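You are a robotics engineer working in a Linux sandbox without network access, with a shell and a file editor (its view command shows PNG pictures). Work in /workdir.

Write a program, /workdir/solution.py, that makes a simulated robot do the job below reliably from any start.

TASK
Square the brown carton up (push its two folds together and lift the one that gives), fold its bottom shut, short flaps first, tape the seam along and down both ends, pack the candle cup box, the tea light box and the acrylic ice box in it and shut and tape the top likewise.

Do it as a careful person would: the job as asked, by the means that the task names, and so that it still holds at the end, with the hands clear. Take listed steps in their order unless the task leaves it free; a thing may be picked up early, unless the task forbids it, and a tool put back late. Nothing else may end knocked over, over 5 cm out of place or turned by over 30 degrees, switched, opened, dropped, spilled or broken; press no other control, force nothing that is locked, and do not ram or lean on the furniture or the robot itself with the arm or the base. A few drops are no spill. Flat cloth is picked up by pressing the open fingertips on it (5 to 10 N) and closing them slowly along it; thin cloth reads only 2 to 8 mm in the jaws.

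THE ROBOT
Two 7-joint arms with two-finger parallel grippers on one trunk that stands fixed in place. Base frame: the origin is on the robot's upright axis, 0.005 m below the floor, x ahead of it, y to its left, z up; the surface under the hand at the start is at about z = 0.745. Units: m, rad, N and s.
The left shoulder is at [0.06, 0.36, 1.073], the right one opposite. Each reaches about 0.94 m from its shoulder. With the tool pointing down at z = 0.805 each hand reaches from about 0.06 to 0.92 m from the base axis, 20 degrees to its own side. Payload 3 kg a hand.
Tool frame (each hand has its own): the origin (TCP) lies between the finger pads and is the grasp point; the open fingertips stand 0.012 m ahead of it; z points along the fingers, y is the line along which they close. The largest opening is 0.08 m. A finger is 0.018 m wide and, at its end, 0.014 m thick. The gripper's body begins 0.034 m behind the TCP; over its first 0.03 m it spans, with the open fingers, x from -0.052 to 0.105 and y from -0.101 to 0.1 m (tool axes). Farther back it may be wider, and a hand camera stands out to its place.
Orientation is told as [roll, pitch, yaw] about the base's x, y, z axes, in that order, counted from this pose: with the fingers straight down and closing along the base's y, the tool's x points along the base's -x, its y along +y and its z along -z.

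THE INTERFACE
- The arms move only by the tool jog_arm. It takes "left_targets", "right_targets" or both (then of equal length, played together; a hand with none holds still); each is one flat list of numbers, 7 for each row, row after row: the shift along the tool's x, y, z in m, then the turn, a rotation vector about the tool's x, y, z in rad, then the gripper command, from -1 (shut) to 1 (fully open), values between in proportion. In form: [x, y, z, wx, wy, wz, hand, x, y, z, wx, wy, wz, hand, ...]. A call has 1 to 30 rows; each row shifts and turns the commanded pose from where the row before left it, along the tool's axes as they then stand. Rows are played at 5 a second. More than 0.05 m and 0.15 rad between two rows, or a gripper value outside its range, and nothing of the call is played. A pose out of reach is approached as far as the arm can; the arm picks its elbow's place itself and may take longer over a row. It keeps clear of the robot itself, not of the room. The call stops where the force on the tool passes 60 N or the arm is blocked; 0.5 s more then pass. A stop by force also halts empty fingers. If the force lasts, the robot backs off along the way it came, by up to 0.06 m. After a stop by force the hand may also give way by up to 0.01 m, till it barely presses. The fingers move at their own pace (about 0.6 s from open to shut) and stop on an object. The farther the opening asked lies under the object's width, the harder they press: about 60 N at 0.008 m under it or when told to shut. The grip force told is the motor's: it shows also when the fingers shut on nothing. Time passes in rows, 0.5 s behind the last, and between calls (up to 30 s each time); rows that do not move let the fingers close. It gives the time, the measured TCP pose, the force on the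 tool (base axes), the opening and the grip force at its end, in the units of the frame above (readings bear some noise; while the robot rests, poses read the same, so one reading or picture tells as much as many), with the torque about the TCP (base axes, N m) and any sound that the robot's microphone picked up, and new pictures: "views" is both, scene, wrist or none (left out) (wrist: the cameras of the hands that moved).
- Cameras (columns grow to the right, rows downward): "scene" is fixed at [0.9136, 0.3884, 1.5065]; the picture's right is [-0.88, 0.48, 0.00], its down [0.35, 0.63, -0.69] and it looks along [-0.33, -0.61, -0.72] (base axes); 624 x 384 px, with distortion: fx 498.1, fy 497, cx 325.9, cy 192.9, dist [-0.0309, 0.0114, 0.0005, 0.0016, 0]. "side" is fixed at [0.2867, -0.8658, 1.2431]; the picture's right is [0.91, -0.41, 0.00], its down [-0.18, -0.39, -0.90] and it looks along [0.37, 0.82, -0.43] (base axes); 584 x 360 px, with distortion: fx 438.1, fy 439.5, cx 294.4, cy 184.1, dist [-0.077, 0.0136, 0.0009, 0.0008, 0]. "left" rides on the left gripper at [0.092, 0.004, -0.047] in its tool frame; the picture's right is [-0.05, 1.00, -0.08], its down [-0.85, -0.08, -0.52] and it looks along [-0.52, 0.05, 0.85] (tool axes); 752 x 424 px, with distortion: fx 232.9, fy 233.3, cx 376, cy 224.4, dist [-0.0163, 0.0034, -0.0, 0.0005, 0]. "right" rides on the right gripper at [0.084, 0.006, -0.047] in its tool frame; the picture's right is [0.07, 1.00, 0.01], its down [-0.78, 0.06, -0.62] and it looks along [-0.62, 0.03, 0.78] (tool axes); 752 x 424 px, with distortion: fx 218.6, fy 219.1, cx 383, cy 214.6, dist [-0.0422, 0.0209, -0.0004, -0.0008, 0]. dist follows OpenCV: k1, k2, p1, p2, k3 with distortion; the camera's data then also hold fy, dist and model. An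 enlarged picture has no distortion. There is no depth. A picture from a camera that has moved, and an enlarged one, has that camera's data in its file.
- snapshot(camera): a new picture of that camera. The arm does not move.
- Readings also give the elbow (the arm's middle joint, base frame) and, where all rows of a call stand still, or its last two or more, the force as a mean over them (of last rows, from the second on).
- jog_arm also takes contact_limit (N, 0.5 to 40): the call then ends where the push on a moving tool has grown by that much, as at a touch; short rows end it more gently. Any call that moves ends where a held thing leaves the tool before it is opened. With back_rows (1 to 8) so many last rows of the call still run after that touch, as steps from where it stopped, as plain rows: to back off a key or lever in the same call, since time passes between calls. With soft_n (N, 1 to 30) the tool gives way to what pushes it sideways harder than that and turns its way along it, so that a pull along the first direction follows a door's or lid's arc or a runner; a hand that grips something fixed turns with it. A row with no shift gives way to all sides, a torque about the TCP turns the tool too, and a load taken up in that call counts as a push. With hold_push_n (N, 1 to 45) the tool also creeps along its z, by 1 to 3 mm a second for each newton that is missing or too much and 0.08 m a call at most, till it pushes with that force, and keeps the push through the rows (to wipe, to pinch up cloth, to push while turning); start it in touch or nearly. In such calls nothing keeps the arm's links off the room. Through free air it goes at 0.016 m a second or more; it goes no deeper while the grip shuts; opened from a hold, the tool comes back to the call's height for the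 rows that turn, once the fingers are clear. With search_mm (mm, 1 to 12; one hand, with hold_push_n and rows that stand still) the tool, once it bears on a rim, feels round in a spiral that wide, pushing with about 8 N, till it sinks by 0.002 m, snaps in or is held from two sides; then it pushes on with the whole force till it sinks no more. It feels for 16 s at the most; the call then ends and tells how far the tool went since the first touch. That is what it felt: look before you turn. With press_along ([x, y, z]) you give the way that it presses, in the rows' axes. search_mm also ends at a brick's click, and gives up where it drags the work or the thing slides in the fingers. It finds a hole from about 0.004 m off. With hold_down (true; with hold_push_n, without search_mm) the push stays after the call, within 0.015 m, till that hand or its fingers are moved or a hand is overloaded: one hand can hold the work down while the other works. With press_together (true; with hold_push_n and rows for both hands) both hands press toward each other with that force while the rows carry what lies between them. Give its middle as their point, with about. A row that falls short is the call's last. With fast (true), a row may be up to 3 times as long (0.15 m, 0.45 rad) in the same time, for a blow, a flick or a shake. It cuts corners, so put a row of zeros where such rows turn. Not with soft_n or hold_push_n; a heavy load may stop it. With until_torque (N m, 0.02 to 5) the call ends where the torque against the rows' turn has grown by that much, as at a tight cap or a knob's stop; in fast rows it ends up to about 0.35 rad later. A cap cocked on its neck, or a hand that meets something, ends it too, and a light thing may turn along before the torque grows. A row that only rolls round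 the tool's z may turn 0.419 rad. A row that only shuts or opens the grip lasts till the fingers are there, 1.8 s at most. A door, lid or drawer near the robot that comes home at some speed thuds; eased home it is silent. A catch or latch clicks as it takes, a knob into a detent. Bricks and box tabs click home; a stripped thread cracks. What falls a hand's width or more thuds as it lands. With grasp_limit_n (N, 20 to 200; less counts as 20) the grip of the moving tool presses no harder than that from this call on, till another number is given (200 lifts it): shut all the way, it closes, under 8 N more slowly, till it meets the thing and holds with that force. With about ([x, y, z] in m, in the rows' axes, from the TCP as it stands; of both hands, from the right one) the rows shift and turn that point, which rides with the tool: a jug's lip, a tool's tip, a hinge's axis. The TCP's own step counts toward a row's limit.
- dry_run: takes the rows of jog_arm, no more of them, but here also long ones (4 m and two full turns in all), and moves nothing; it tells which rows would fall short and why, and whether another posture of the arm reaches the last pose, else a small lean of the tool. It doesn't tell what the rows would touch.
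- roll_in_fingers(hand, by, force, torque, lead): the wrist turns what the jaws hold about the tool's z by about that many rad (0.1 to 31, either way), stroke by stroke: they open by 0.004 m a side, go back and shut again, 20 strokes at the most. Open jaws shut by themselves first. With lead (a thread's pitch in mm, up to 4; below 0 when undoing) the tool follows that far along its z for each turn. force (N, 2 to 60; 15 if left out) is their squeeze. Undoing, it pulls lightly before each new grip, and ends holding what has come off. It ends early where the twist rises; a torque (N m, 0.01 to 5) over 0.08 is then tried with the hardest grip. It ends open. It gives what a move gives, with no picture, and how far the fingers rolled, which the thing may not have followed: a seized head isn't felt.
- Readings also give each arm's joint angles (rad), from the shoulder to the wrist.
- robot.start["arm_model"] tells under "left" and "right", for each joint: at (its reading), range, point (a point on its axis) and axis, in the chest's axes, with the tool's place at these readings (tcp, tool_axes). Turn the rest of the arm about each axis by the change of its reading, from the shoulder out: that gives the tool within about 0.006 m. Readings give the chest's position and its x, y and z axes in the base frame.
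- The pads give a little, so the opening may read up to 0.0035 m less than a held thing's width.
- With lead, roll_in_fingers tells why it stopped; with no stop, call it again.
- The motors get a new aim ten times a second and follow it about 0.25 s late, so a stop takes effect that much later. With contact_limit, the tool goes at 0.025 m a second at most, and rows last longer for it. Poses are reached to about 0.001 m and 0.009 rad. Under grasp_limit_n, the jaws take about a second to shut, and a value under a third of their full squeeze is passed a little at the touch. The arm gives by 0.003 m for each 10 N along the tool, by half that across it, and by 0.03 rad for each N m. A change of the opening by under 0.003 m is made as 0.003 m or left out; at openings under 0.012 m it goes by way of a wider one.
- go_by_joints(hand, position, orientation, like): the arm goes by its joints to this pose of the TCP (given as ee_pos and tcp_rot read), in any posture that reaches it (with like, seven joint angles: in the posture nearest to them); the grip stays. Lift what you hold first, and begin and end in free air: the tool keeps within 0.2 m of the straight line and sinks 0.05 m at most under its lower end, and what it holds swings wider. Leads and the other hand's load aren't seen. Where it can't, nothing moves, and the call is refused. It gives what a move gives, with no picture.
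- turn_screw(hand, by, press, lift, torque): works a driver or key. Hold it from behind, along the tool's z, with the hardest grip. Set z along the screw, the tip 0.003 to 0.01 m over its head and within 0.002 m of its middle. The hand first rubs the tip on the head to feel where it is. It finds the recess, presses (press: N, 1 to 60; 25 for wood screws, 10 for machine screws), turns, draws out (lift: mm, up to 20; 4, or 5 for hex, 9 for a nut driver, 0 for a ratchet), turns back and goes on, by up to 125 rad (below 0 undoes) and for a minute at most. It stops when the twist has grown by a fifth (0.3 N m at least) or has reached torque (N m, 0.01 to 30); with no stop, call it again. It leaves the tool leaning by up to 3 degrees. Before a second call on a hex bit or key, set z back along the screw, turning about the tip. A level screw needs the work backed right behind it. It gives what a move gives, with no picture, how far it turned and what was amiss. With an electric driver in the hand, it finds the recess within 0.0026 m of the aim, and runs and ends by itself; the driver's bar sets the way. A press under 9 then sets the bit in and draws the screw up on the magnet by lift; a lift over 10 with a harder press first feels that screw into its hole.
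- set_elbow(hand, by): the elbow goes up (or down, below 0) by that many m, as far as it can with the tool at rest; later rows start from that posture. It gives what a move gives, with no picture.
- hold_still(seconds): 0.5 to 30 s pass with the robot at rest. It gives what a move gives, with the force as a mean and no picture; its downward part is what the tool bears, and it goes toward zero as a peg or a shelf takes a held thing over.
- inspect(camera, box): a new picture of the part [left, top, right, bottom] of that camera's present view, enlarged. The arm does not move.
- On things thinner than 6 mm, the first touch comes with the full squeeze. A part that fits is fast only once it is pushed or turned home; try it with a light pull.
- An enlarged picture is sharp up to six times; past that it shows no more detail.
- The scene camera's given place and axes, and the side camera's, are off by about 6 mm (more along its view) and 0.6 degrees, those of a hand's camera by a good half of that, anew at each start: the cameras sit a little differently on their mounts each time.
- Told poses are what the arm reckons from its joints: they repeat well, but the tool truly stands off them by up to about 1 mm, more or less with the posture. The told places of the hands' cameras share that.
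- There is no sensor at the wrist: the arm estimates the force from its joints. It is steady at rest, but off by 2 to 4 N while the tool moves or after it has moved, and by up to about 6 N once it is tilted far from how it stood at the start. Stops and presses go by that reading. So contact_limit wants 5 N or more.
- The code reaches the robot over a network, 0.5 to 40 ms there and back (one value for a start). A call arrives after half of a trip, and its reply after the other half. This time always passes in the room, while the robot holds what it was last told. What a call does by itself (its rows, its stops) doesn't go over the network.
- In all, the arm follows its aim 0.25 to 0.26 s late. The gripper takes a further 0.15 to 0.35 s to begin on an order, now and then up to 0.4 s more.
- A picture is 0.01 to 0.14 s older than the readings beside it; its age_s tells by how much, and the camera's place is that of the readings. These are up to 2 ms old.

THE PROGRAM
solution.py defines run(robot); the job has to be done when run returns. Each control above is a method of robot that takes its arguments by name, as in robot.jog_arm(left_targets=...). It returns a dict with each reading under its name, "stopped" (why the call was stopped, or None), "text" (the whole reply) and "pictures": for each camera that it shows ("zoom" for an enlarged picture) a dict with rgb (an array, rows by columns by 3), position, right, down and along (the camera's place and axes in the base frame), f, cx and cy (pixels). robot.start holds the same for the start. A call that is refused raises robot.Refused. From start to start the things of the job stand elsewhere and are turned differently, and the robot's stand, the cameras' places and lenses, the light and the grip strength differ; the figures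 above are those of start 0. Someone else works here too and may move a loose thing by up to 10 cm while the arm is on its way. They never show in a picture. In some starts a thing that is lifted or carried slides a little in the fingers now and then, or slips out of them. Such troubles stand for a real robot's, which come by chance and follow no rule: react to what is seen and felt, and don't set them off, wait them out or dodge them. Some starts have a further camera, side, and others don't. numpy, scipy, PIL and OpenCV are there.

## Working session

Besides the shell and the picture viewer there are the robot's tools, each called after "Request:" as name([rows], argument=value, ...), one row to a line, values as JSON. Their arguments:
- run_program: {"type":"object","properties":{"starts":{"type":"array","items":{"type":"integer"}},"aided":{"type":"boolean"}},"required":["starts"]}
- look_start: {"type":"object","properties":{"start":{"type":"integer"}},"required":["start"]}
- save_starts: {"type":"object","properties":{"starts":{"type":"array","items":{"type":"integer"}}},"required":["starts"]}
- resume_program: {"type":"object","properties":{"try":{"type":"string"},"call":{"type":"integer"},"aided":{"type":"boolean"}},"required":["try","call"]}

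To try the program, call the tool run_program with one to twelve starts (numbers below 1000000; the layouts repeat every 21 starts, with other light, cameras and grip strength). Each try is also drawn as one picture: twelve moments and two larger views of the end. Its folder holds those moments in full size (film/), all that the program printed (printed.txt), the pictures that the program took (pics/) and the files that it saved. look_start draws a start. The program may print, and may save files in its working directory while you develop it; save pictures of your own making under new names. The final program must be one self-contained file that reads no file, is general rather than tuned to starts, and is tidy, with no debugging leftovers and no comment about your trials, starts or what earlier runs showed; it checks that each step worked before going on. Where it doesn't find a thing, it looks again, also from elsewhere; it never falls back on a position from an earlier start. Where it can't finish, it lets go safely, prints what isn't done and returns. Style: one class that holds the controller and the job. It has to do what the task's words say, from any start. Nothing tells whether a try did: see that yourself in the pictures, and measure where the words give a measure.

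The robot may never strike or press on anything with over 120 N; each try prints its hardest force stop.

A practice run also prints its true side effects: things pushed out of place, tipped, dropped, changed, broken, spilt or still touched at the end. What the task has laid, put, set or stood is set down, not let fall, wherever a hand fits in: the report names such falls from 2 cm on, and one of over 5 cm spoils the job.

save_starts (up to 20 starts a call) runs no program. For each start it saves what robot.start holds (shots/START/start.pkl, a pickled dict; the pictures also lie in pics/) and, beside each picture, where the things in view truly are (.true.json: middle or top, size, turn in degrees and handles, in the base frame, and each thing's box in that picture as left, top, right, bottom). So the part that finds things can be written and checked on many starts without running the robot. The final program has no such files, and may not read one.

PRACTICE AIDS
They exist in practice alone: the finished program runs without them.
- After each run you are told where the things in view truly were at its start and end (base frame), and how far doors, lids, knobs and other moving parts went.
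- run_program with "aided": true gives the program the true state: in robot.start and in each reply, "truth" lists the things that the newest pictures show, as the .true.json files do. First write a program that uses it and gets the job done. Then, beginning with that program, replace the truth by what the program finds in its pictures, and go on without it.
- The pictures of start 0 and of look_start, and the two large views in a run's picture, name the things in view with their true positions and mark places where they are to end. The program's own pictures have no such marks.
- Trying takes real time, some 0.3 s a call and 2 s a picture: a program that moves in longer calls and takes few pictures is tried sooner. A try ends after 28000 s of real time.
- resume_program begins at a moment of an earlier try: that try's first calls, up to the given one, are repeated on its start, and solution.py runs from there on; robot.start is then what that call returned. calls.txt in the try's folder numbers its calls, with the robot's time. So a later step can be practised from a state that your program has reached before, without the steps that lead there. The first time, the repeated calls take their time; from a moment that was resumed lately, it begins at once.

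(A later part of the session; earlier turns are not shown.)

View /workdir/tmp/a.png

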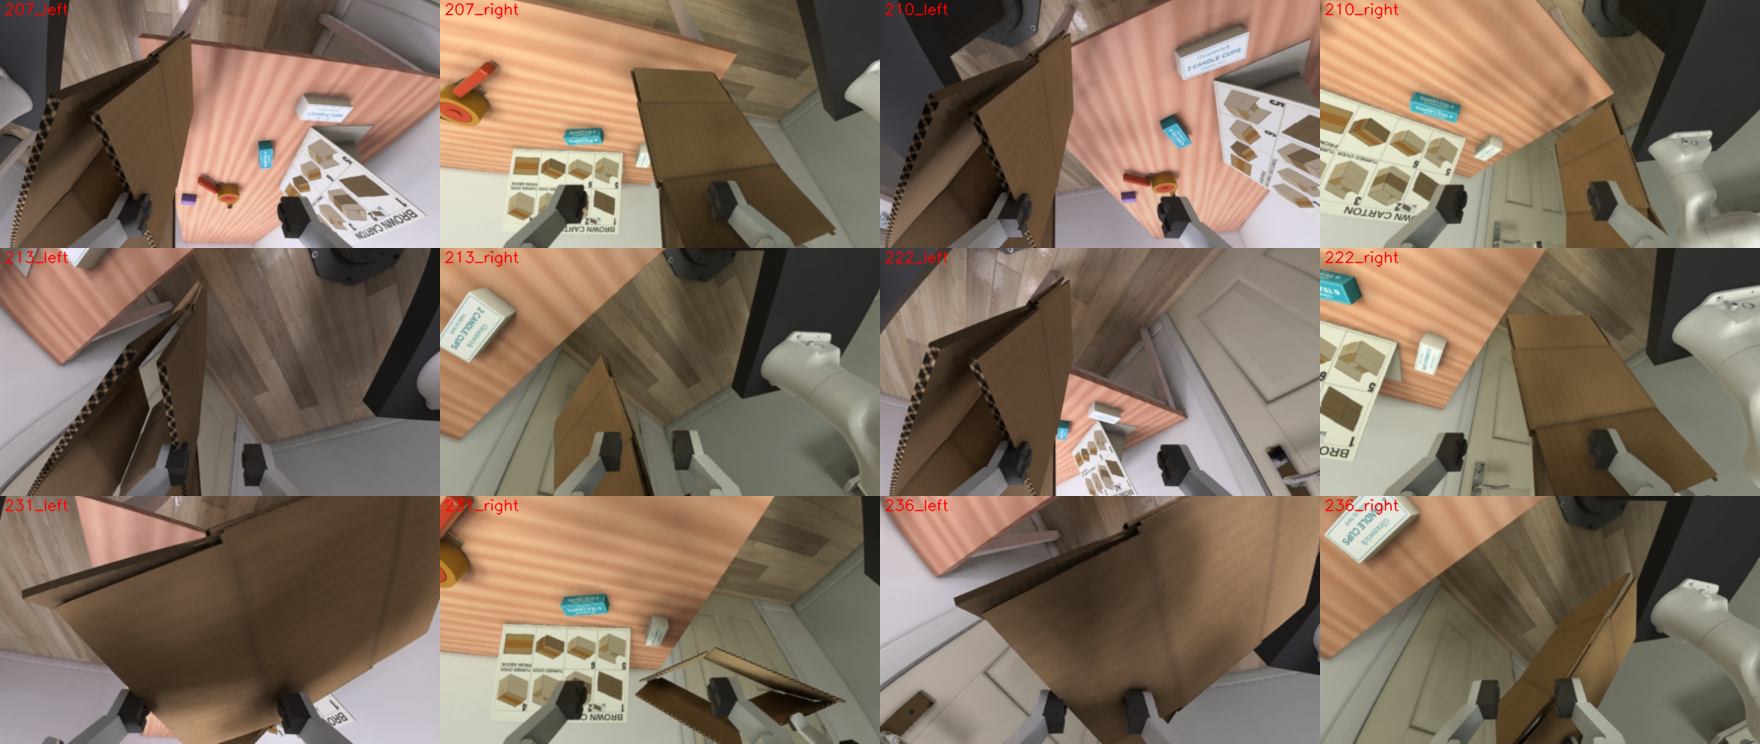

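```bash
cd /workdir && cat src/f_open.py
```

```text
    # ------------------------------------------------------------------ squaring the carton up

    def lay_out(self):
        """Draws the flat carton toward its place till both hands have room to open it."""
        carton, blocks = self.carton, blocks_of(self.others(self.carton))
        self.find(carton)
        for wanted in (0.03, 0.02, 0.012, 0.008, 0.004, 0):
            spare = [room(*way, blocks) for stage in OPENING for way in opening(carton, *stage).items()]
            spare.append(most_room(self.ways_to_raise(changed(carton, angle=35), 0.02), 0, blocks))
            if min(spare) > wanted or near(carton, self.work.flat, 0.012, 5):
                return
            self.slide(carton, self.work.flat)
        raise RuntimeError("the carton does not slide")

    def open_up(self):
        """Pushes the carton's two folds together and lifts the one that gives."""
        if self.carton.angle > 15 and most_room(self.ways_to_raise(self.carton, 0.02), 0, []) > -0.015:
            return
        self.lay_out()
        stages = [opening(self.carton, *stage) for stage in OPENING]
        self.approach(self.carton, {hand: raised(pose, 0.06) for hand, pose in stages[0].items()})
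        self.move({hand: raised(pose, 0.012) for hand, pose in stages[0].items()}, speed=0.08)
        self.settle()
        self.aim = {hand: self.pose(hand) for hand in HANDS}
        self.move(*stages[:2], speed=0.03)
        self.carton.angle = 35.0
        for stage in stages[2:4]:
            self.move(stage, speed=0.015)
        self.move(*stages[4:], speed=0.04, spin=0.25)
        self.log("opened")
        self.wait(SETTING)
        self.move(*stages[:5:-1], *(opening(self.carton, angle, -0.004, 12, 25) for angle in (35, 25)),
                  speed=0.04, spin=0.25)
        self.move({hand: (position + axes[:, 0] * 0.02 + UP * 0.04,)
                   for hand, (position, axes) in self.aim.items()}, speed=0.1)
        self.find(self.carton)
        require(self.carton.angle > 15, "the carton stays flat")

    def stand_up(self):
        """Lifts the half open carton by a bottom flap, and stands it on its top flaps."""
        carton = self.carton
        if not carton.lying:
            return
        self.open_up()
        hand, before = min(self.ways_to_raise(carton, 0.04), key=lambda way: toil(*way, []))
        pose, goal = dict(raising(carton))[hand], self.upended(carton)
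        self.make_way(hand)
        self.approach(carton, {hand: raised(back_from(pose, 0.08), 0.05)})
        self.follow({hand: [raised(before, -0.02), raised(pose, -0.02), raised(pose, 0.005)]}, speed=0.1)
        self.shut_on_flaps([hand], lift=0.18)
        self.move({hand: dangling(pose, carton, goal, 0.06)}, speed=0.12)
        self.log("hanging")
        self.move({hand: dangling(pose, carton, goal, 0)}, speed=0.04)
        vars(carton).update(vars(goal))
        self.let_go([hand])
        self.find_carton()

    def shear(self):
        """Works the carton past square by its short flaps, so that it springs back to square."""
        carton = self.carton
        goal = changed(self.upended(carton), angle=90.0)
        beyond = 135 if carton.angle < 90 else 70
        self.pinch(held_flaps(carton, False), 5 - np.mean(carton.folds[::2]), 10)
        self.move(bending(held_flaps(carton, False), 25, 0.03), speed=0.1)
        for start, end, seconds in ((carton.angle, beyond, SETTING), (beyond, 90, 0.5)):
            states = [changed(goal, angle=angle) for angle in np.linspace(start, end, 12)]
            self.move(*(bending(held_flaps(state, False), 25, 0.03) for state in states), speed=0.1, spin=0.45)
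            self.wait(seconds)
        self.move(bending(held_flaps(goal, False), 12, 0.001), speed=0.05)
        vars(carton).update(vars(goal))
        self.let_go(HANDS)
        self.find_carton()
        require(abs(carton.angle - 90) < 3, "the carton does not stay square")
        self.squared = True
```

```bash
cd /workdir && cat src/j_job.py && cat dev/t_feel.py && cat dev/mk.sh dev/final.sh
```

```text
    # ------------------------------------------------------------------ the job

    def come_clear(self):
        """Lets go, sets down what is held and brings the hands clear."""
        self.aim, self.holding_down = {hand: self.pose(hand) for hand in HANDS}, False
        load = self.load
        if load and not self.has_load():
            self.load, self.slipped = None, load.item
            load.item.middle = np.r_[self.aim[load.hand][0][:2], load.item.middle[2]]
        free = [hand for hand in HANDS if not self.load or hand != load.hand]
        self.settle(free, OPEN)
        with suppress(RuntimeError):
            self.withdraw(free, 0.03)
        self.home(*free)
        if self.load:
            if self.twist(load.hand) > 1:
                self.home(load.hand)
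            self.set_down(changed(load.item), over=0.05, slack=0.06)
            self.home(load.hand)

    def recover(self):
        for _ in range(3):
            with suppress(RuntimeError, self.robot.Refused):
                return self.come_clear()
        raise RuntimeError("the hands do not come clear")

    def insist(self, step, *arguments):
        """Takes a step; where that fails, lets go, looks again and takes it anew."""
        for attempt in range(1, ATTEMPTS + 1):
            try:
                if self.work and attempt > 1:
                    self.find(self.carton) if self.carton.lying else self.find_carton()
                    if self.squared and step != self.pack:
                        self.restore_carton()
                return step(*arguments)
            except (RuntimeError, self.robot.Refused) as trouble:
                print("Trouble:", trouble)
                self.log("trouble")
                self.recover()
                if attempt == ATTEMPTS:
                    raise

    def parts(self):
        long_flaps = [(self.trap_short_flaps,), (self.swivel, True), (self.fold_last_flap,)]
        return [
            ("finding the things and making room", [(self.survey,), (self.make_room_to_open,)]),
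            ("squaring the carton up", [(self.open_up,), (self.fetch_gun,), (self.stand_up,), (self.shear,)]),
            ("folding the bottom shut", [(self.fold_short_flaps, 130), *long_flaps]),
            ("taping the bottom", [(self.make_room_to_tape,), (self.tape,), (self.ready_gun,)]),
            ("turning the carton over",
             [(self.turn_over,), (self.splay, True), (self.swivel, False), (self.splay, False)]),
            *(("packing the " + name, [(self.pack, name)]) for name in PACKING),
            ("folding the top shut", [(self.restore_carton,), (self.fold_short_flaps, 105), *long_flaps]),
            ("taping the top", [(self.tape,)]),
            ("putting the tape gun back", [(self.put_gun_back,), (self.home, *HANDS)]),
        ]

    def run(self):
        parts = self.parts()
        try:
            while parts:
                for step in parts[0][1]:
                    self.insist(*step)
                parts.pop(0)
            print("The carton is packed, shut and taped.")
        except (RuntimeError, self.robot.Refused) as trouble:
            print("Stopped (%s). Not done: %s, and all that follows it." % (trouble, parts[0][0]))



def run(robot):
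    s = begin(robot, False); s.snaps = False
    try:
        c = s.true_state(); say(s.told(c))
        s.table = 0.747
        s.carton = s.standing(c.middle, wrap(c.yaw, 180), False, 90.0); s.squared = True
        s.gun = thing('tape gun', [0.8, -0.4, 0.776])
        s.load = SimpleNamespace(hand='right', item=s.gun, offset=np.array([0, 0, 0.001]), axes=DOWN, empty=0.0)
        s.grip = {'left': jaws(0.028), 'right': SHUT}
        for h in HANDS: s.wound[h] = swing_and_roll(h, *s.pose(h), 99)[3]
        s.roller = np.array([*s.roller_place(), -65])
        d = -seam(s.carton)
        def tell(): say(s.roller_place(), s.force('right'), round(s.force('right') @ d, 1), s.reading['right_moment'], 'L', s.force('left'), s.gap('right'), s.reading['right_finger_force'], s.heard(), s.told(s.true_state())[-70:])
        tell(); zoom(s, 'side', s.carton.middle + UP * 0.05, 0.16)
        for _ in range(6):
            s.press((-1, 0), s.roller); tell()
        zoom(s, 'side', s.carton.middle + UP * 0.05, 0.16)
    except Exception as e: say('CRASH', traceback.format_exc())
#!/bin/bash
# usage: mk.sh test.py [run call]
cd /workdir; cat src/[a-w]_*.py src/x_aid.py "$1" > solution.py
if [ -n "$2" ]; then python3 -c "
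import sys,zlib,base64,glob
f=glob.glob('runs/$2/**/state_$3.pkl',recursive=True)[0]
print('BASE=$3;STATE=%r'%base64.b64encode(zlib.compress(open(f,'rb').read())))" >> solution.py; else echo "BASE=0;STATE=None" >> solution.py; fi
python3 -m py_compile solution.py
#!/bin/bash
cd /workdir; python3 - <<'P'
import glob, re
s = ''.join(open(f).read() for f in sorted(glob.glob('src/[a-w]_*.py')))
s = re.sub(r'^ *self\.log\(.*\n', '', s, flags=re.M)
s = re.sub(r'\n+(class |# ------)', r'\n\n\n\1', s)
s = re.sub(r'\n+(    # ------)', r'\n\n\1', s)
open('solution.py', 'w').write(s.rstrip() + '\n\n\ndef run(robot):\n    CartonJob(robot).run()\n')
P
python3 -m py_compile solution.py; wc solution.py
```

```bash
cd /workdir && cat src/g_flaps.py && grep -n "def pinch" -A32 src/*.py | cut -d- -f2- | head -80
```

```text
    # ------------------------------------------------------------------ flaps

    def shut_on_flaps(self, hands, lift=0.0):
        self.settle(hands, SHUT)
        self.shift(hands, UP * lift)
        require(all(0.0012 < self.gap(hand) < 0.006 for hand in hands), "a flap is not in the fingers")

    def pinch(self, flaps, splay, tilt):
        """Takes hold of flaps that are splayed so far, and brings them to the hands' tilt."""
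        poses = {hand: (*on_flap(*flap, splay, tilt), jaws(0.026 + 0.001 * abs(tilt - splay)))
                 for hand, flap in flaps.items()}
        self.approach(self.carton, {hand: back_from(pose, 0.07) for hand, pose in poses.items()})
        self.move(poses, speed=0.08)
        self.move({hand: (*on_flap(*flap, tilt), jaws(0.02)) for hand, flap in flaps.items()}, speed=0.05)
        self.shut_on_flaps(flaps)

    def splay(self, long):
        """Bends two opposite flaps outward till they stay there."""
        flaps, folds = held_flaps(self.carton, long), self.carton.folds[int(long)::2]
        if max(folds) < -25:
            return
        self.pinch(flaps, 0, 35 if long else 22)
        self.move(*(bending(flaps, *stage) for stage in SPLAYING), speed=0.1, spin=0.5)
        self.carton.folds[int(long)::2] = -52
        self.let_go(HANDS)
        self.find_carton()
        require(max(self.carton.folds[int(long)::2]) < -25, "the flaps do not stay out")

    def swivel(self, long):
        """Turns the carton till its long or its short walls face the hands."""
        by = wrap(self.work.yaws[long] - self.carton.yaw + 60, 180) - 60
        self.draw_by_flap(changed(self.carton, middle=self.work.place + UP * self.carton.middle[2],
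                                  yaw=self.carton.yaw + by))

    def draw_by_flap(self, goal):
        """Slides and turns the carton to a goal by its near flap."""
        carton = self.carton
        flaps = swivelling(carton, goal.middle, goal.yaw - carton.yaw)
        splay = -carton.folds[flap_index(carton, near_flap(carton))]
        tilt = np.clip(splay, 0, 20)
        self.make_way("left")
        self.pinch({"left": flaps[0]}, splay, tilt)
        self.move(*(bending({"left": flap}, tilt, 0.001) for flap in flaps), speed=0.08, spin=0.5)
        vars(carton).update(vars(goal))
        self.let_go(["left"])
        self.find_carton()
        require(near(carton, goal, 0.02, 6), "the carton does not follow")

    def push_in(self, outs, deepest):
        """Pushes flaps in, and holds them till their creases have set."""
        self.move(pushing(self.carton, outs, -62), speed=0.1)
        self.move(*(pushing(self.carton, outs, fold) for fold in np.linspace(-55, deepest, 20)), speed=0.045)
        self.log("pushed")
        self.wait(SETTING)
        self.move(*(pushing(self.carton, outs, fold) for fold in (90, 75, 60, 45)), speed=0.04)
        self.withdraw(outs, 0.06)

    def fold_short_flaps(self, deepest):
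        """Folds both at once, so that each hand holds the carton against the other."""
        carton, outs = self.carton, sides(self.carton, False)
        self.approach(carton, pushing(carton, outs, -62, 0.05))
        self.push_in(outs, deepest)
        carton.folds[::2] = deepest / 2
        self.find_carton()
        require(min(carton.folds[::2]) > 35, "a short flap stands up again")

    def fold_last_flap(self):
        """One hand braces the carton at its folded long flap while the other one pushes the second in."""
        carton, outs = self.carton, sides(self.carton, True)
        pusher, holder = sorted(HANDS, key=lambda hand: carton.folds[flap_index(carton, outs[hand])])
        down, flap = bracing(carton, holder), {pusher: outs[pusher]}
        self.approach(carton, {holder: raised(down[0], 0.03), **pushing(carton, flap, -62, 0.05)})
        self.follow({holder: down}, speed=0.05)
        self.log("braced")
        self.push_in(flap, 100)
        self.follow({holder: down[::-1]}, speed=0.04)
        carton.folds[1::2] = 50
        self.find_carton()
        require(min(carton.folds[1::2]) > 33, "a long flap stands up again")

    def trap_short_flaps(self):
        """The right hand holds the short flaps shut while the left one rolls the far long flap over them. Then the
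        right one presses that flap home, so that it keeps them down."""
        carton, out = self.carton, far_side(self.carton)
        index = flap_index(carton, out)
        rest = min(carton.folds[index], 45)
        before = trapping(carton, rest, 0.07, 0.04)
        self.approach(carton, {**before, "left": (*raised(before["left"], 0.05), jaws(0.036))})
        self.move(before, trapping(carton, rest, 0.07), speed=0.08)
        self.shut_on_flaps(["left"])
        self.move(*(trapping(carton, fold, -0.003) for fold in np.linspace(rest, 40, 10)), trapping(carton, 45, 0.02),
                  trapping(carton, 63, 0.06), speed=0.06, spin=0.5)
        down = pressing(carton, out)
        self.follow({"right": [raised(down[2], 0.025), down[2]]}, speed=0.06)
        self.let_go(["left"], 0.014)
        self.log("handed over")
        self.follow({"right": down[3:]}, speed=0.04)
        self.wait(SETTING)
        self.follow({"right": down[::-1]}, speed=0.04)
        carton.folds[::2], carton.folds[index] = 85, 50
        self.find_carton()
        require(carton.folds[index] > 36, "the long flap does not stay over the short ones")

    def clasp(self, turned, height, lift):
        """Takes the carton between the fingertips of both hands, and lifts it."""
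        carton, outs = self.carton, sides(self.carton, True)
        self.approach(carton, {hand: (carton.middle + slant(out, 35) * 0.22, lean(out, 25), OPEN)
                               for hand, out in outs.items()})
        self.move(*(clasping(carton, height + over, turned, -away)
                    for over, away in ((0.17, 0.06), (0.06, 0.04), (0, 0.03))))
        self.settle()
        self.aim = {hand: self.pose(hand) for hand in HANDS}
        free = self.force("left") - self.force("right")
        self.move(clasping(carton, height, turned, SQUEEZE), speed=0.04)
        self.move(clasping(carton, height + lift, turned, SQUEEZE), speed=0.07)
        self.log("clasped", (self.force("left") - self.force("right") - free) @ outs["left"])
        require((self.force("left") - self.force("right") - free) @ outs["left"] > 5, "the carton is not clasped")

    def bring_carton(self, place):
        """Brings the squared carton to a place, turned as the work wants it."""
        carton, long = self.carton, abs(wrap(self.carton.yaw, 180)) < 45
        goal = changed(carton, middle=np.r_[place[:2], carton.middle[2]],
                       yaw=carton.yaw + wrap(self.work.yaws[long] - carton.yaw, 180))
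        if near(carton, goal, 0.02, 6):
            return
        if min(carton.folds) < 20:
            return self.draw_by_flap(goal)
        turned = 2 * carton.lower_fold
        self.clasp(turned, 0.02, 0.015)
        self.move(*(clasping(step, 0.035, turned, SQUEEZE) for step in between(carton, goal)),
                  *(clasping(goal, 0.021, turned, squeeze) for squeeze in (SQUEEZE, -0.03)), speed=0.05, spin=0.3)
        self.move(clasping(goal, 0.19, turned, -0.06))
        vars(carton).update(vars(goal))
        self.find_carton()

    def restore_carton(self):
        self.bring_carton(self.work.place)

    def turn_over(self):
        """Turns the carton between both hands onto its shut bottom."""
        carton = changed(self.carton)
        if carton.lower_fold:
            return
        self.clasp(0, 0, 0.06)
        self.move(*(clasping(carton, 0.06, turned, SQUEEZE) for turned in range(6, 181, 6)),
                  clasping(carton, -0.035, 180, SQUEEZE), speed=0.07)
        self.move(clasping(carton, -0.05, 180, SQUEEZE), speed=0.025, contact_limit=8)
        self.log("turned")
        vars(self.carton).update(vars(self.standing(carton.middle, carton.yaw, True)))
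        self.work.room_ahead = NOWHERE
        self.move(clasping(carton, -0.047, 180, -0.03), speed=0.06)
        self.move(clasping(carton, 0.17, 180, -0.06))
        self.find_carton()

    def shows_inside(self, box):
        views, carton = self.find_carton(), self.carton
        inside = changed(box, middle=carton.middle, yaw=carton.yaw, size=(LENGTH, WIDTH, 2 * SHORT_HINGE))
        return tinted(views, inside) > 0.06

    def set_in(self, box):
        """Sets a box crosswise into the carton, at any depth that lets the flaps shut."""
        offset, height, roll, *pitches = PACKING[box.name]
        self.clear_away(box, self.work.room_ahead, pitches)
        along = heading(wrap(self.carton.yaw - 90, 180) + 90)
        middle = np.r_[(self.carton.middle + along * offset)[:2], self.table + height]
        goals = [changed(box, middle=middle, yaw=bearing(along) + by, frame=turn(np.cross(along, UP), roll))
                 for by in (90, -90)]
        goal, over = self.take(box, goals, pitches), 0.095 if roll else 0.06
        self.approach(self.carton, {self.load.hand: raised(self.holding(goal), over + 0.04)})
        self.set_down(goal, over, slack=0.08 - height)

    def pack(self, name):
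        """Packs a box, unless an attempt that was cut short has left it in the carton."""
        box = next(box for box in self.boxes if box.name == name)
        if not ((box is self.slipped or near(box, self.carton, 0.06, 360)) and self.shows_inside(box)):
            self.set_in(box)
            require(self.shows_inside(box), "the %s is not in the carton" % name)
        self.boxes = [other for other in self.boxes if other is not box]

src/g_flaps.py:8:    def pinch(self, flaps, splay, tilt):
9-        """Takes hold of flaps that are splayed so far, and brings them to the hands' tilt."""
10-        poses = {hand: (*on_flap(*flap, splay, tilt), jaws(0.026 + 0.001 * abs(tilt - splay)))
11-                 for hand, flap in flaps.items()}
12-        self.approach(self.carton, {hand: back_from(pose, 0.07) for hand, pose in poses.items()})
13-        self.move(poses, speed=0.08)
14-        self.move({hand: (*on_flap(*flap, tilt), jaws(0.02)) for hand, flap in flaps.items()}, speed=0.05)
15-        self.shut_on_flaps(flaps)
16-
17-    def splay(self, long):
18-        """Bends two opposite flaps outward till they stay there."""
19-        flaps, folds = held_flaps(self.carton, long), self.carton.folds[int(long)::2]
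20-        if max(folds) < -25:
21-            return
22-        self.pinch(flaps, 0, 35 if long else 22)
23-        self.move(*(bending(flaps, *stage) for stage in SPLAYING), speed=0.1, spin=0.5)
24-        self.carton.folds[int(long)::2] = -52
25-        self.let_go(HANDS)
26-        self.find_carton()
27-        require(max(self.carton.folds[int(long)::2]) < -25, "the flaps do not stay out")
28-
29-    def swivel(self, long):
30-        """Turns the carton till its long or its short walls face the hands."""
31-        by = wrap(self.work.yaws[long] - self.carton.yaw + 60, 180) - 60
32-        self.draw_by_flap(changed(self.carton, middle=self.work.place + UP * self.carton.middle[2],
33-                                  yaw=self.carton.yaw + by))
34-
35-    def draw_by_flap(self, goal):
36-        """Slides and turns the carton to a goal by its near flap."""
37-        carton = self.carton
38-        flaps = swivelling(carton, goal.middle, goal.yaw - carton.yaw)
39-        splay = -carton.folds[flap_index(carton, near_flap(carton))]
40-        tilt = np.clip(splay, 0, 20)
```

```bash
cd /workdir && cat src/h_tape.py; ls runs/143_start209 runs/143_start188; sed -n 205,240p runs/143_start209/calls.txt | cut -c1-200
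```

```text
    # ------------------------------------------------------------------ tape

    def hold_down(self, along, axes, opening):
        """Presses the left fingertips on the long flaps, so that they lie shut."""
        spot = self.carton.middle + seam(self.carton) * along + UP * TO_SHUT_FACE
        pose = touching(spot, UP, axes), axes, jaws(opening)
        if self.holding_down:
            self.travel({"left": raised(pose, 0.07)})
        else:
            self.approach(self.carton, {"left": raised(pose, 0.07)})
        free = self.force("left")[2]
        self.move({"left": raised(pose, 0.005)}, speed=0.05)
        self.move({"left": raised(pose, -0.006)}, speed=0.02)
        self.shift(["left"], UP * 0.00035 * (self.force("left")[2] - free - HOLDING_FORCE), speed=0.02)
        self.holding_down = True
        self.log("holding")

    def roll(self, *places, speed=0.04):
        """Brings the gun's roller through places: along the seam, over the carton's middle, and the gun's slope."""
        way = []
        for place in places:
            count = int(abs(place[2] - self.roller[2]) / 5) + 1
            way += [self.holding(rolling(self.carton, *step))
                    for step in np.linspace(self.roller, place, count + 1)[1:]]
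            self.roller = np.array(place)
        self.follow({"right": way + way[-1:] * 2}, speed=speed, spin=0.45)
        self.log("roll")

    def roller_place(self):
        position, axes = self.pose("right")
        offset = position + axes @ (self.load.offset + self.load.axes @ ROLLER) - self.carton.middle
        return np.array([offset @ seam(self.carton), offset[2]])

    def press(self, normal, *places):
        """Rolls through places on a surface whose normal is given in the section. Tape sticks only under a firm
        roller, so each aim lies as far beyond where the roller stands as the arm gives under the rolling force."""
        direction = seam(self.carton) * normal[0] + UP * normal[1]
        for place in places:
            lever = np.cross(rolling(self.carton, *place).frame @ ROLLER, direction)
            beyond = 0.001 + ROLLING_FORCE * (0.00015 + 0.03 * lever @ lever)
            self.roll(place - np.r_[normal, 0] * ((place[:2] - self.roller_place()) @ normal + beyond))

    def feel(self, normal):
        """Brings the roller onto a surface."""
        direction = seam(self.carton) * normal[0] + UP * normal[1]
        free = self.force("right") @ direction
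        for _ in range(6):
            self.press(normal, self.roller)
            if self.force("right") @ direction - free > 4 or "rip" in self.heard():
                return
        raise RuntimeError("the roller does not meet the carton")

    def straighten_gun(self):
        """The left hand looks at the hanging gun, and pushes it straight where it has drooped in the right
        one's fingers."""
        load, ahead, (position, axes) = self.load, seam(self.carton), self.aim["right"]
        for _ in range(3):
            self.travel({"left": (self.carton.middle - ahead * 0.04 + UP * 0.34, lean(-ahead, 45), OPEN)})
            self.look_at_load("left", DROOPS)
            if load.axes[2, 0] < sin(2.5):
                return
            load.axes, tool = DOWN, lean(axes[:, 2], 70)
            plate = position + axes @ (load.offset + DOWN @ SIDE_PLATE - UP * 0.005)
            pose = touching(plate, axes[:, 2], tool), tool, jaws(0.014)
            before, away = ((pose[0] + axes[:, 2] * distance, *pose[1:]) for distance in (0.08, 0.16))
            self.follow({"left": [raised(away, 0.1), before]})
            self.follow({"left": [pose] * 3}, speed=0.04)
            self.log("straightened")
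            self.follow({"left": [before, raised(away, 0.1)]})
        raise RuntimeError("the tape gun does not sit straight")

    def tape_far_end(self):
        self.roll((0.112, 0.005, 10))
        self.feel((1, 0))
        self.press((1, 0), *((0.1, height, 10) for height in (0.005, 0.024, 0.042)))
        self.roll((self.roller[0], 0.064, 10), (0.087, 0.064, 10))

    def tape_seam(self):
        """Rolls along the seam, while the left hand changes from its near end to its far one."""
        left = sides(self.carton, True)["left"]
        places = [(along, 0.06, slope) for along, slope in SEAM]
        self.feel((0, 1))
        self.press((0, 1), *places[:4])
        self.shift(["left"], UP * 0.06, speed=0.1)
        self.move({"left": (self.aim["left"][0] + left * 0.2 + UP * 0.03, lean(left, 15), jaws(0.028))})
        self.press((0, 1), *places[4:])
        self.hold_down(0.06, lean(left, 15), 0.028)

    def tape_near_end(self):
        """Rolls down the near wall, from just under its edge, and tips the gun till its blade cuts the tape."""
        self.roll((-0.097, 0.061, -52), (-0.117, 0.064, -62), (-0.117, 0.034, -65), (-0.111, 0.034, -65), speed=0.025)
        self.feel((-1, 0))
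        self.press((-1, 0), *((-0.1, height, -65) for height in (0.031, 0.018, 0.005, 0.002)))
        for slope in range(-54, -11, 6):
            self.roll((*self.roller[:2], slope))
            if "snap" in self.heard():
                break
        self.roll((-0.13, 0.01, slope))

    def check_tape(self):
        """Looks at the strip from several places, since glare hides a part of it from any one."""
        carton, hand = self.carton, nearer_hands(self.carton)[0]
        views = self.find(carton)
        self.make_way(hand)
        for out in (seam(carton), -seam(carton)):
            views += self.look_from({hand: (carton.middle + out * 0.1 + UP * 0.15, lean(out, 0), OPEN)})
        contrast = np.max([tape_contrast(view, carton) for view in views], axis=0)
        self.log("taped", contrast)
        require(contrast.min() > 0.08, "the tape does not lie along the seam and down both ends")

    def lay_strip(self):
        """Lays one strip up the far end, along the seam and down the near end."""
        carton = self.carton
        self.ready_gun()
        self.restore_carton()
        self.roller = 0.14, 0.12, 10
        self.hang_gun(rolling(carton, *self.roller))
        self.straighten_gun()
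        self.hold_down(-0.07, lean(-seam(carton), 20), 0.074)
        self.roll(self.roller, (0.14, 0.005, 10), speed=0.15)
        self.settle(["right"])
        self.aim["right"] = self.pose("right")
        self.tape_far_end()
        self.tape_seam()
        self.tape_near_end()
        self.holding_down, self.strip_cut, carton.folds[:] = False, True, 90
        self.shift(["left"], UP * 0.08, speed=0.1)
        self.home("left")
        self.roll((-0.13, 0.15, -10), speed=0.15)
        self.set_down(changed(self.gun))

    def tape(self):
        """Lays a strip, unless an attempt that was cut short has laid one, and checks it."""
        if not self.strip_cut:
            self.lay_strip()
        self.strip_cut = False
        self.check_tape()
runs/143_start188:
calls.txt
film
film.png
pics
printed.txt
solution.py

runs/143_start209:
calls.txt
film
film.png
pics
printed.txt
solution.py
205 633.7 s jog_arm
206 635.6 s jog_arm
207 636.8 s jog_arm
208 638.5 s jog_arm
209 639.8 s jog_arm
210 641.0 s jog_arm
211 642.5 s jog_arm
212 644.0 s jog_arm
213 645.8 s jog_arm
214 646.9 s jog_arm
215 648.0 s jog_arm
216 649.1 s jog_arm
217 650.9 s jog_arm
218 652.6 s jog_arm
219 654.4 s jog_arm
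220 655.5 s jog_arm
221 659.0 s jog_arm
222 662.4 s jog_arm
223 665.1 s jog_arm
224 667.8 s jog_arm
225 670.5 s jog_arm
226 673.3 s jog_arm
227 675.2 s jog_arm
228 676.3 s jog_arm
229 677.2 s jog_arm
230 683.8 s jog_arm
231 684.5 s jog_arm
232 685.6 s jog_arm
233 686.8 s jog_arm
234 687.9 s jog_arm
235 689.0 s jog_arm
236 690.2 s jog_arm
237 691.3 s jog_arm
238 693.2 s jog_arm
239 694.2 s jog_arm
240 698.5 s jog_arm
```

```bash
cd /workdir && cat src/x_aid.py; cat runs/143_start209/printed.txt; grep -n "^SEAM" -A3 src/*.py
```

```text
import pickle, os, sys, traceback, zlib, base64
np.set_printoptions(precision=4, suppress=True, linewidth=200)


class Counter:
    def __init__(s, robot, base):
        s.robot, s.n, s.start, s.Refused, s.truth = robot, base, robot.start, robot.Refused, {}
        s.take(robot.start)
    def take(s, o):
        t = o.get('truth') or []
        t = {x['name']: x for x in (t.get('things', []) if isinstance(t, dict) else t)}
        if o.get('pictures') or 'last' not in s.__dict__: s.last = t; s.truth.update(t)
        return o
    def __getattr__(s, k):
        def call(**kw):
            o = s.take(getattr(s.robot, k)(**kw))
            s.n += 1
            if s.n > 1300: raise KeyError('call cap')
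            if k == 'jog_arm':
                odd = [l[:160] for l in o['text'].split('\n') if not l.startswith(('time', 'left_', 'right_', 'chest', 'left joints allow', 'right joints allow', 'stops so far'))]
                odd = [l[:28] if 'as much as was asked' in l else l for l in odd if 'icture' not in l]
                if odd: say('  [%d]' % s.n, odd, *[np.round(o[h + '_joint angles'], 1) for h in HANDS if 'reach' in o['text'] and h + ' hand out' in o['text']])
            return o
        return call


def panel_centres(th, fl):
    w = np.array([np.cos(th), 0, np.sin(th)]); S, T, N = np.eye(3); m = np.array([np.sin(th), 0, -np.cos(th)])
    o = N * 0.00175; W = {'front': (o, N, 0.0503), 'back': (o + w * WIDTH, -N, 0.0503), 'left': (o - S * LENGTH / 2 + w * WIDTH / 2, m, 0.046), 'right': (o + S * LENGTH / 2 + w * WIDTH / 2, -m, 0.046)}
    out = {}
    for k, (c, i, h) in W.items():
        out['brown carton' if k == 'front' else 'brown carton %s wall' % k] = c - i * 0.00175
        for e, sg in (('top', 1), ('bottom', -1)):
            n = 'brown carton %s %s flap' % (k, e); a = np.radians(fl.get(n, 0))
            out[n] = c + T * sg * (h + 0.0342 * np.cos(a)) + i * (0.0342 * np.sin(a) - 0.00175)
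    return out


class Aided(CartonJob):
    snaps, close_up = True, False
    def true_state(s, cams=('scene', 'side')):
        r = s.robot
        if cams: r.truth = {k: v for k, v in r.truth.items() if 'carton' not in k}
        for c in cams:
            try: r.snapshot(camera=c)
            except r.Refused: pass
        t = r.truth if cams else r.last; fl = {k: v['now'] for k, v in t.items() if 'flap' in k}
        th = [t[k]['now'] for k in ('brown carton left wall', 'brown carton right wall') if k in t] + [180 - t[k]['now'] for k in ('brown carton back wall',) if k in t]
        th = np.radians((th + [88.88])[0]); M = panel_centres(th, fl); K = [k for k in M if k in t]
        if len(K) < 3: return None
        A = np.array([M[k] for k in K]); B = np.array([t[k]['centre'] for k in K])
        R = Rotation.align_vectors(B - B.mean(0), A - A.mean(0))[0].as_matrix(); o = B.mean(0) - R @ A.mean(0)
        mid = o + R @ (np.array([np.cos(th), 0, np.sin(th)]) * WIDTH / 2 + [0, 0, 0.00175])
        return SimpleNamespace(middle=mid, R=R, origin=o + R[:, 2] * 0.00175, angle=np.degrees(th), flaps=fl, yaw=bearing(R[:, 0]))
    def told(s, c):
        return '' if c is None else 'th %.1f %s mid %s yaw %.1f T %s' % (c.angle, ' '.join('%s%s=%.0f' % (k.split()[2][0], k.split()[3][0], v) for k, v in sorted(c.flaps.items(), key=lambda a: a[0].split()[3] + a[0]) if abs(v) > 2), np.round(c.middle, 3), c.yaw, np.round(c.R[:, 1], 3))
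    def off(s, i):
        if i.name == 'carton':
            c = s.true_state(())
            if c is None: return 'at %s %.1f ang %.1f' % (np.round(i.middle, 3), i.yaw, i.angle)
            return 'off %s yaw %.1f ang %.1f' % (np.round((i.middle - (c.origin if i.lying else c.middle)) * 1000), wrap(i.yaw - c.yaw, 180), i.angle)
        t = s.robot.last.get('red tape gun' if i.name == 'tape gun' else i.name)
        if not t: return 'at %s %.1f' % (np.round(i.middle, 3), i.yaw)
        m = np.array(t['centre']) - (i.name == 'tape gun') * (heading(t['yaw']) * 0.037 + heading(t['yaw'] + 90) * 0.0168)
        return 'off %s yaw %.1f' % (np.round((i.middle - m) * 1000), wrap(bearing(axes_of(i)[:, 0]) - t['yaw'], 180))
    def log(s, tag, *a):
        if tag == 'approach': txt = '%s %s | there %s | gain %.2f support %.2f' % (a[0].name, s.off(a[0]), s.off(a[1]), a[3], a[4])
        elif tag == 'found': txt = '%s %s support %.2f' % (a[0].name, s.off(a[0]), a[1])
        elif tag == 'load': txt = '%s %s pitch %.1f shift %s support %.2f gap %.4f %.0f N' % (a[0].name, s.off(a[0]), a[0].pitch, np.round(1000 * (s.pose(s.load.hand)[1].T @ (a[0].middle - s.pose(s.load.hand)[0]) - s.load.offset), 1), a[1], s.gap(s.load.hand), s.reading[s.load.hand + '_finger_force'])
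        elif tag == 'carton': txt = '%s folds %s || %s' % (s.off(s.carton), np.round(s.carton.folds), s.told(s.true_state(())))
        elif tag == 'taped': txt = str(np.round(a[0], 2))
        elif tag == 'closed': txt = str(np.round(a, 1))
        elif tag == 'work': txt = '%s %s %s' % (s.work.place, s.work.yaws, np.round(a, 2))
        elif tag == 'roll': txt = '%s %s R%s L%s' % (np.round(s.roller, 4), s.roller_place(), s.force('right'), s.force('left')) + (' gap %.1f %s' % (s.gap('right') * 1000, s.told(s.true_state())) if s.close_up else '')
        else: txt = '%s L%s R%s | %s' % (' '.join(str(np.round(x, 4)) for x in a), s.force('left'), s.force('right'), s.told(s.true_state()) if s.snaps else '')
        say('%d %s: %s' % (s.robot.n, tag, txt), *['twist %s %.2f' % (h, s.twist(h)) for h in HANDS if s.twist(h) > 0.6 and tag in ('found', 'approach', 'trouble')])
    def look(s, hands=HANDS):
        views = CartonJob.look(s, hands)
        pics = [{**v.picture, 'hand': h, 'rgb': cv2.imencode('.png', v.picture['rgb'])[1]} for v, h in zip(views, hands)]
        if s.work: pickle.dump(dict(pics=pics, truth=s.robot.last, state=s.state()), open('look_%d.pkl' % s.robot.n, 'wb'))
        return views
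    def state(s):
        return {k: v for k, v in s.__dict__.items() if k not in ('robot', 'reading', 'skip', 'until')}
    done, skip, until = 0, 0, 99
    def insist(s, step, *a):
        if s.skip: s.skip -= 1; return
        if s.done >= s.until: raise RuntimeError('until')
        CartonJob.insist(s, step, *a); s.done += 1
        pickle.dump(s.state(), open('state_%d.pkl' % s.robot.n, 'wb'))
        say('== %d step %d %s t=%.0f' % (s.robot.n, s.done, step.__name__, s.reading['time']))
    def recover(s):
        say('TROUBLE ' + ' < '.join('%s:%d' % (f.name, f.lineno) for f in traceback.extract_tb(sys.exc_info()[2])[:0:-1]), sys.exc_info()[1])
        if not s.robot.retry: raise RuntimeError('no retry')
        CartonJob.recover(s)


def say(*a):
    with open('log.txt', 'a') as f: print(*a, file=f)


def begin(robot, retry=False):
    j = Aided(Counter(robot, BASE)); j.robot.retry = retry; j.snaps = bool(robot.start.get('truth')) or BASE > 0
    if STATE: j.__dict__.update(pickle.loads(zlib.decompress(base64.b64decode(STATE)))); j.skip = j.done
    for i in [j.gun, j.carton, j.leaflet, j.gun_home, *j.boxes, *(vars(j.work).values() if j.work else [])]:
        if hasattr(i, 'yaw'): vars(i).setdefault('roll', 0)
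    vars(j).setdefault('close_look', None)
    return j
def zoom(s, cam, P, rad):
    pic = s.robot.snapshot(camera=cam)['pictures'][cam]; d = P - pic['position']; z = d @ pic['along']
    u, v, r = pic['cx'] + pic['f'] * (d @ pic['right']) / z, pic['cy'] + pic['f'] * (d @ pic['down']) / z, rad / z * pic['f']
    H, W = pic['rgb'].shape[:2]
    s.robot.inspect(camera=cam, box=[int(max(0, u - r * W / H)), int(max(0, v - r)), int(min(W, u + r * W / H)), int(min(H, v + r))])
_print = print
def print(*a, **k):
    if not (a and isinstance(a[0], str) and a[0] == 'Trouble:'): _print(*a, **k)
def guarded(job):
    try: job.run()
    except Exception as e: say('CRASH', traceback.format_exc()); print('CRASH', repr(e))
Trouble: the roller does not meet the carton
Trouble: the carton is not to be seen
Trouble: the carton is not to be seen
Trouble: the carton is not to be seen
Trouble: the carton is not to be seen
Trouble: the carton is not to be seen
Trouble: the carton is not to be seen
Trouble: the carton is not to be seen
Trouble: the carton is not to be seen
Trouble: the carton is not to be seen
Stopped (the carton is not to be seen). Not done: taping the bottom, and all that follows it.
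src/a_head.py:40:SEAM = ((0.08, 10), (0.055, 10), (0.025, 10), (-0.005, 10), (-0.025, -5), (-0.045, -18), (-0.065, -32), (-0.085, -45))
src/a_head.py-41-# The roller's outermost places: along the seam, over the carton's middle, and the slope of the gun.
src/a_head.py-42-TAPE_CORNERS = ((0.14, 0.1, 10), (0.14, 0.007, 10), (-0.085, 0.062, -45), (-0.12, 0.064, -65), (-0.11, 0.005, -65))
src/a_head.py-43-
```

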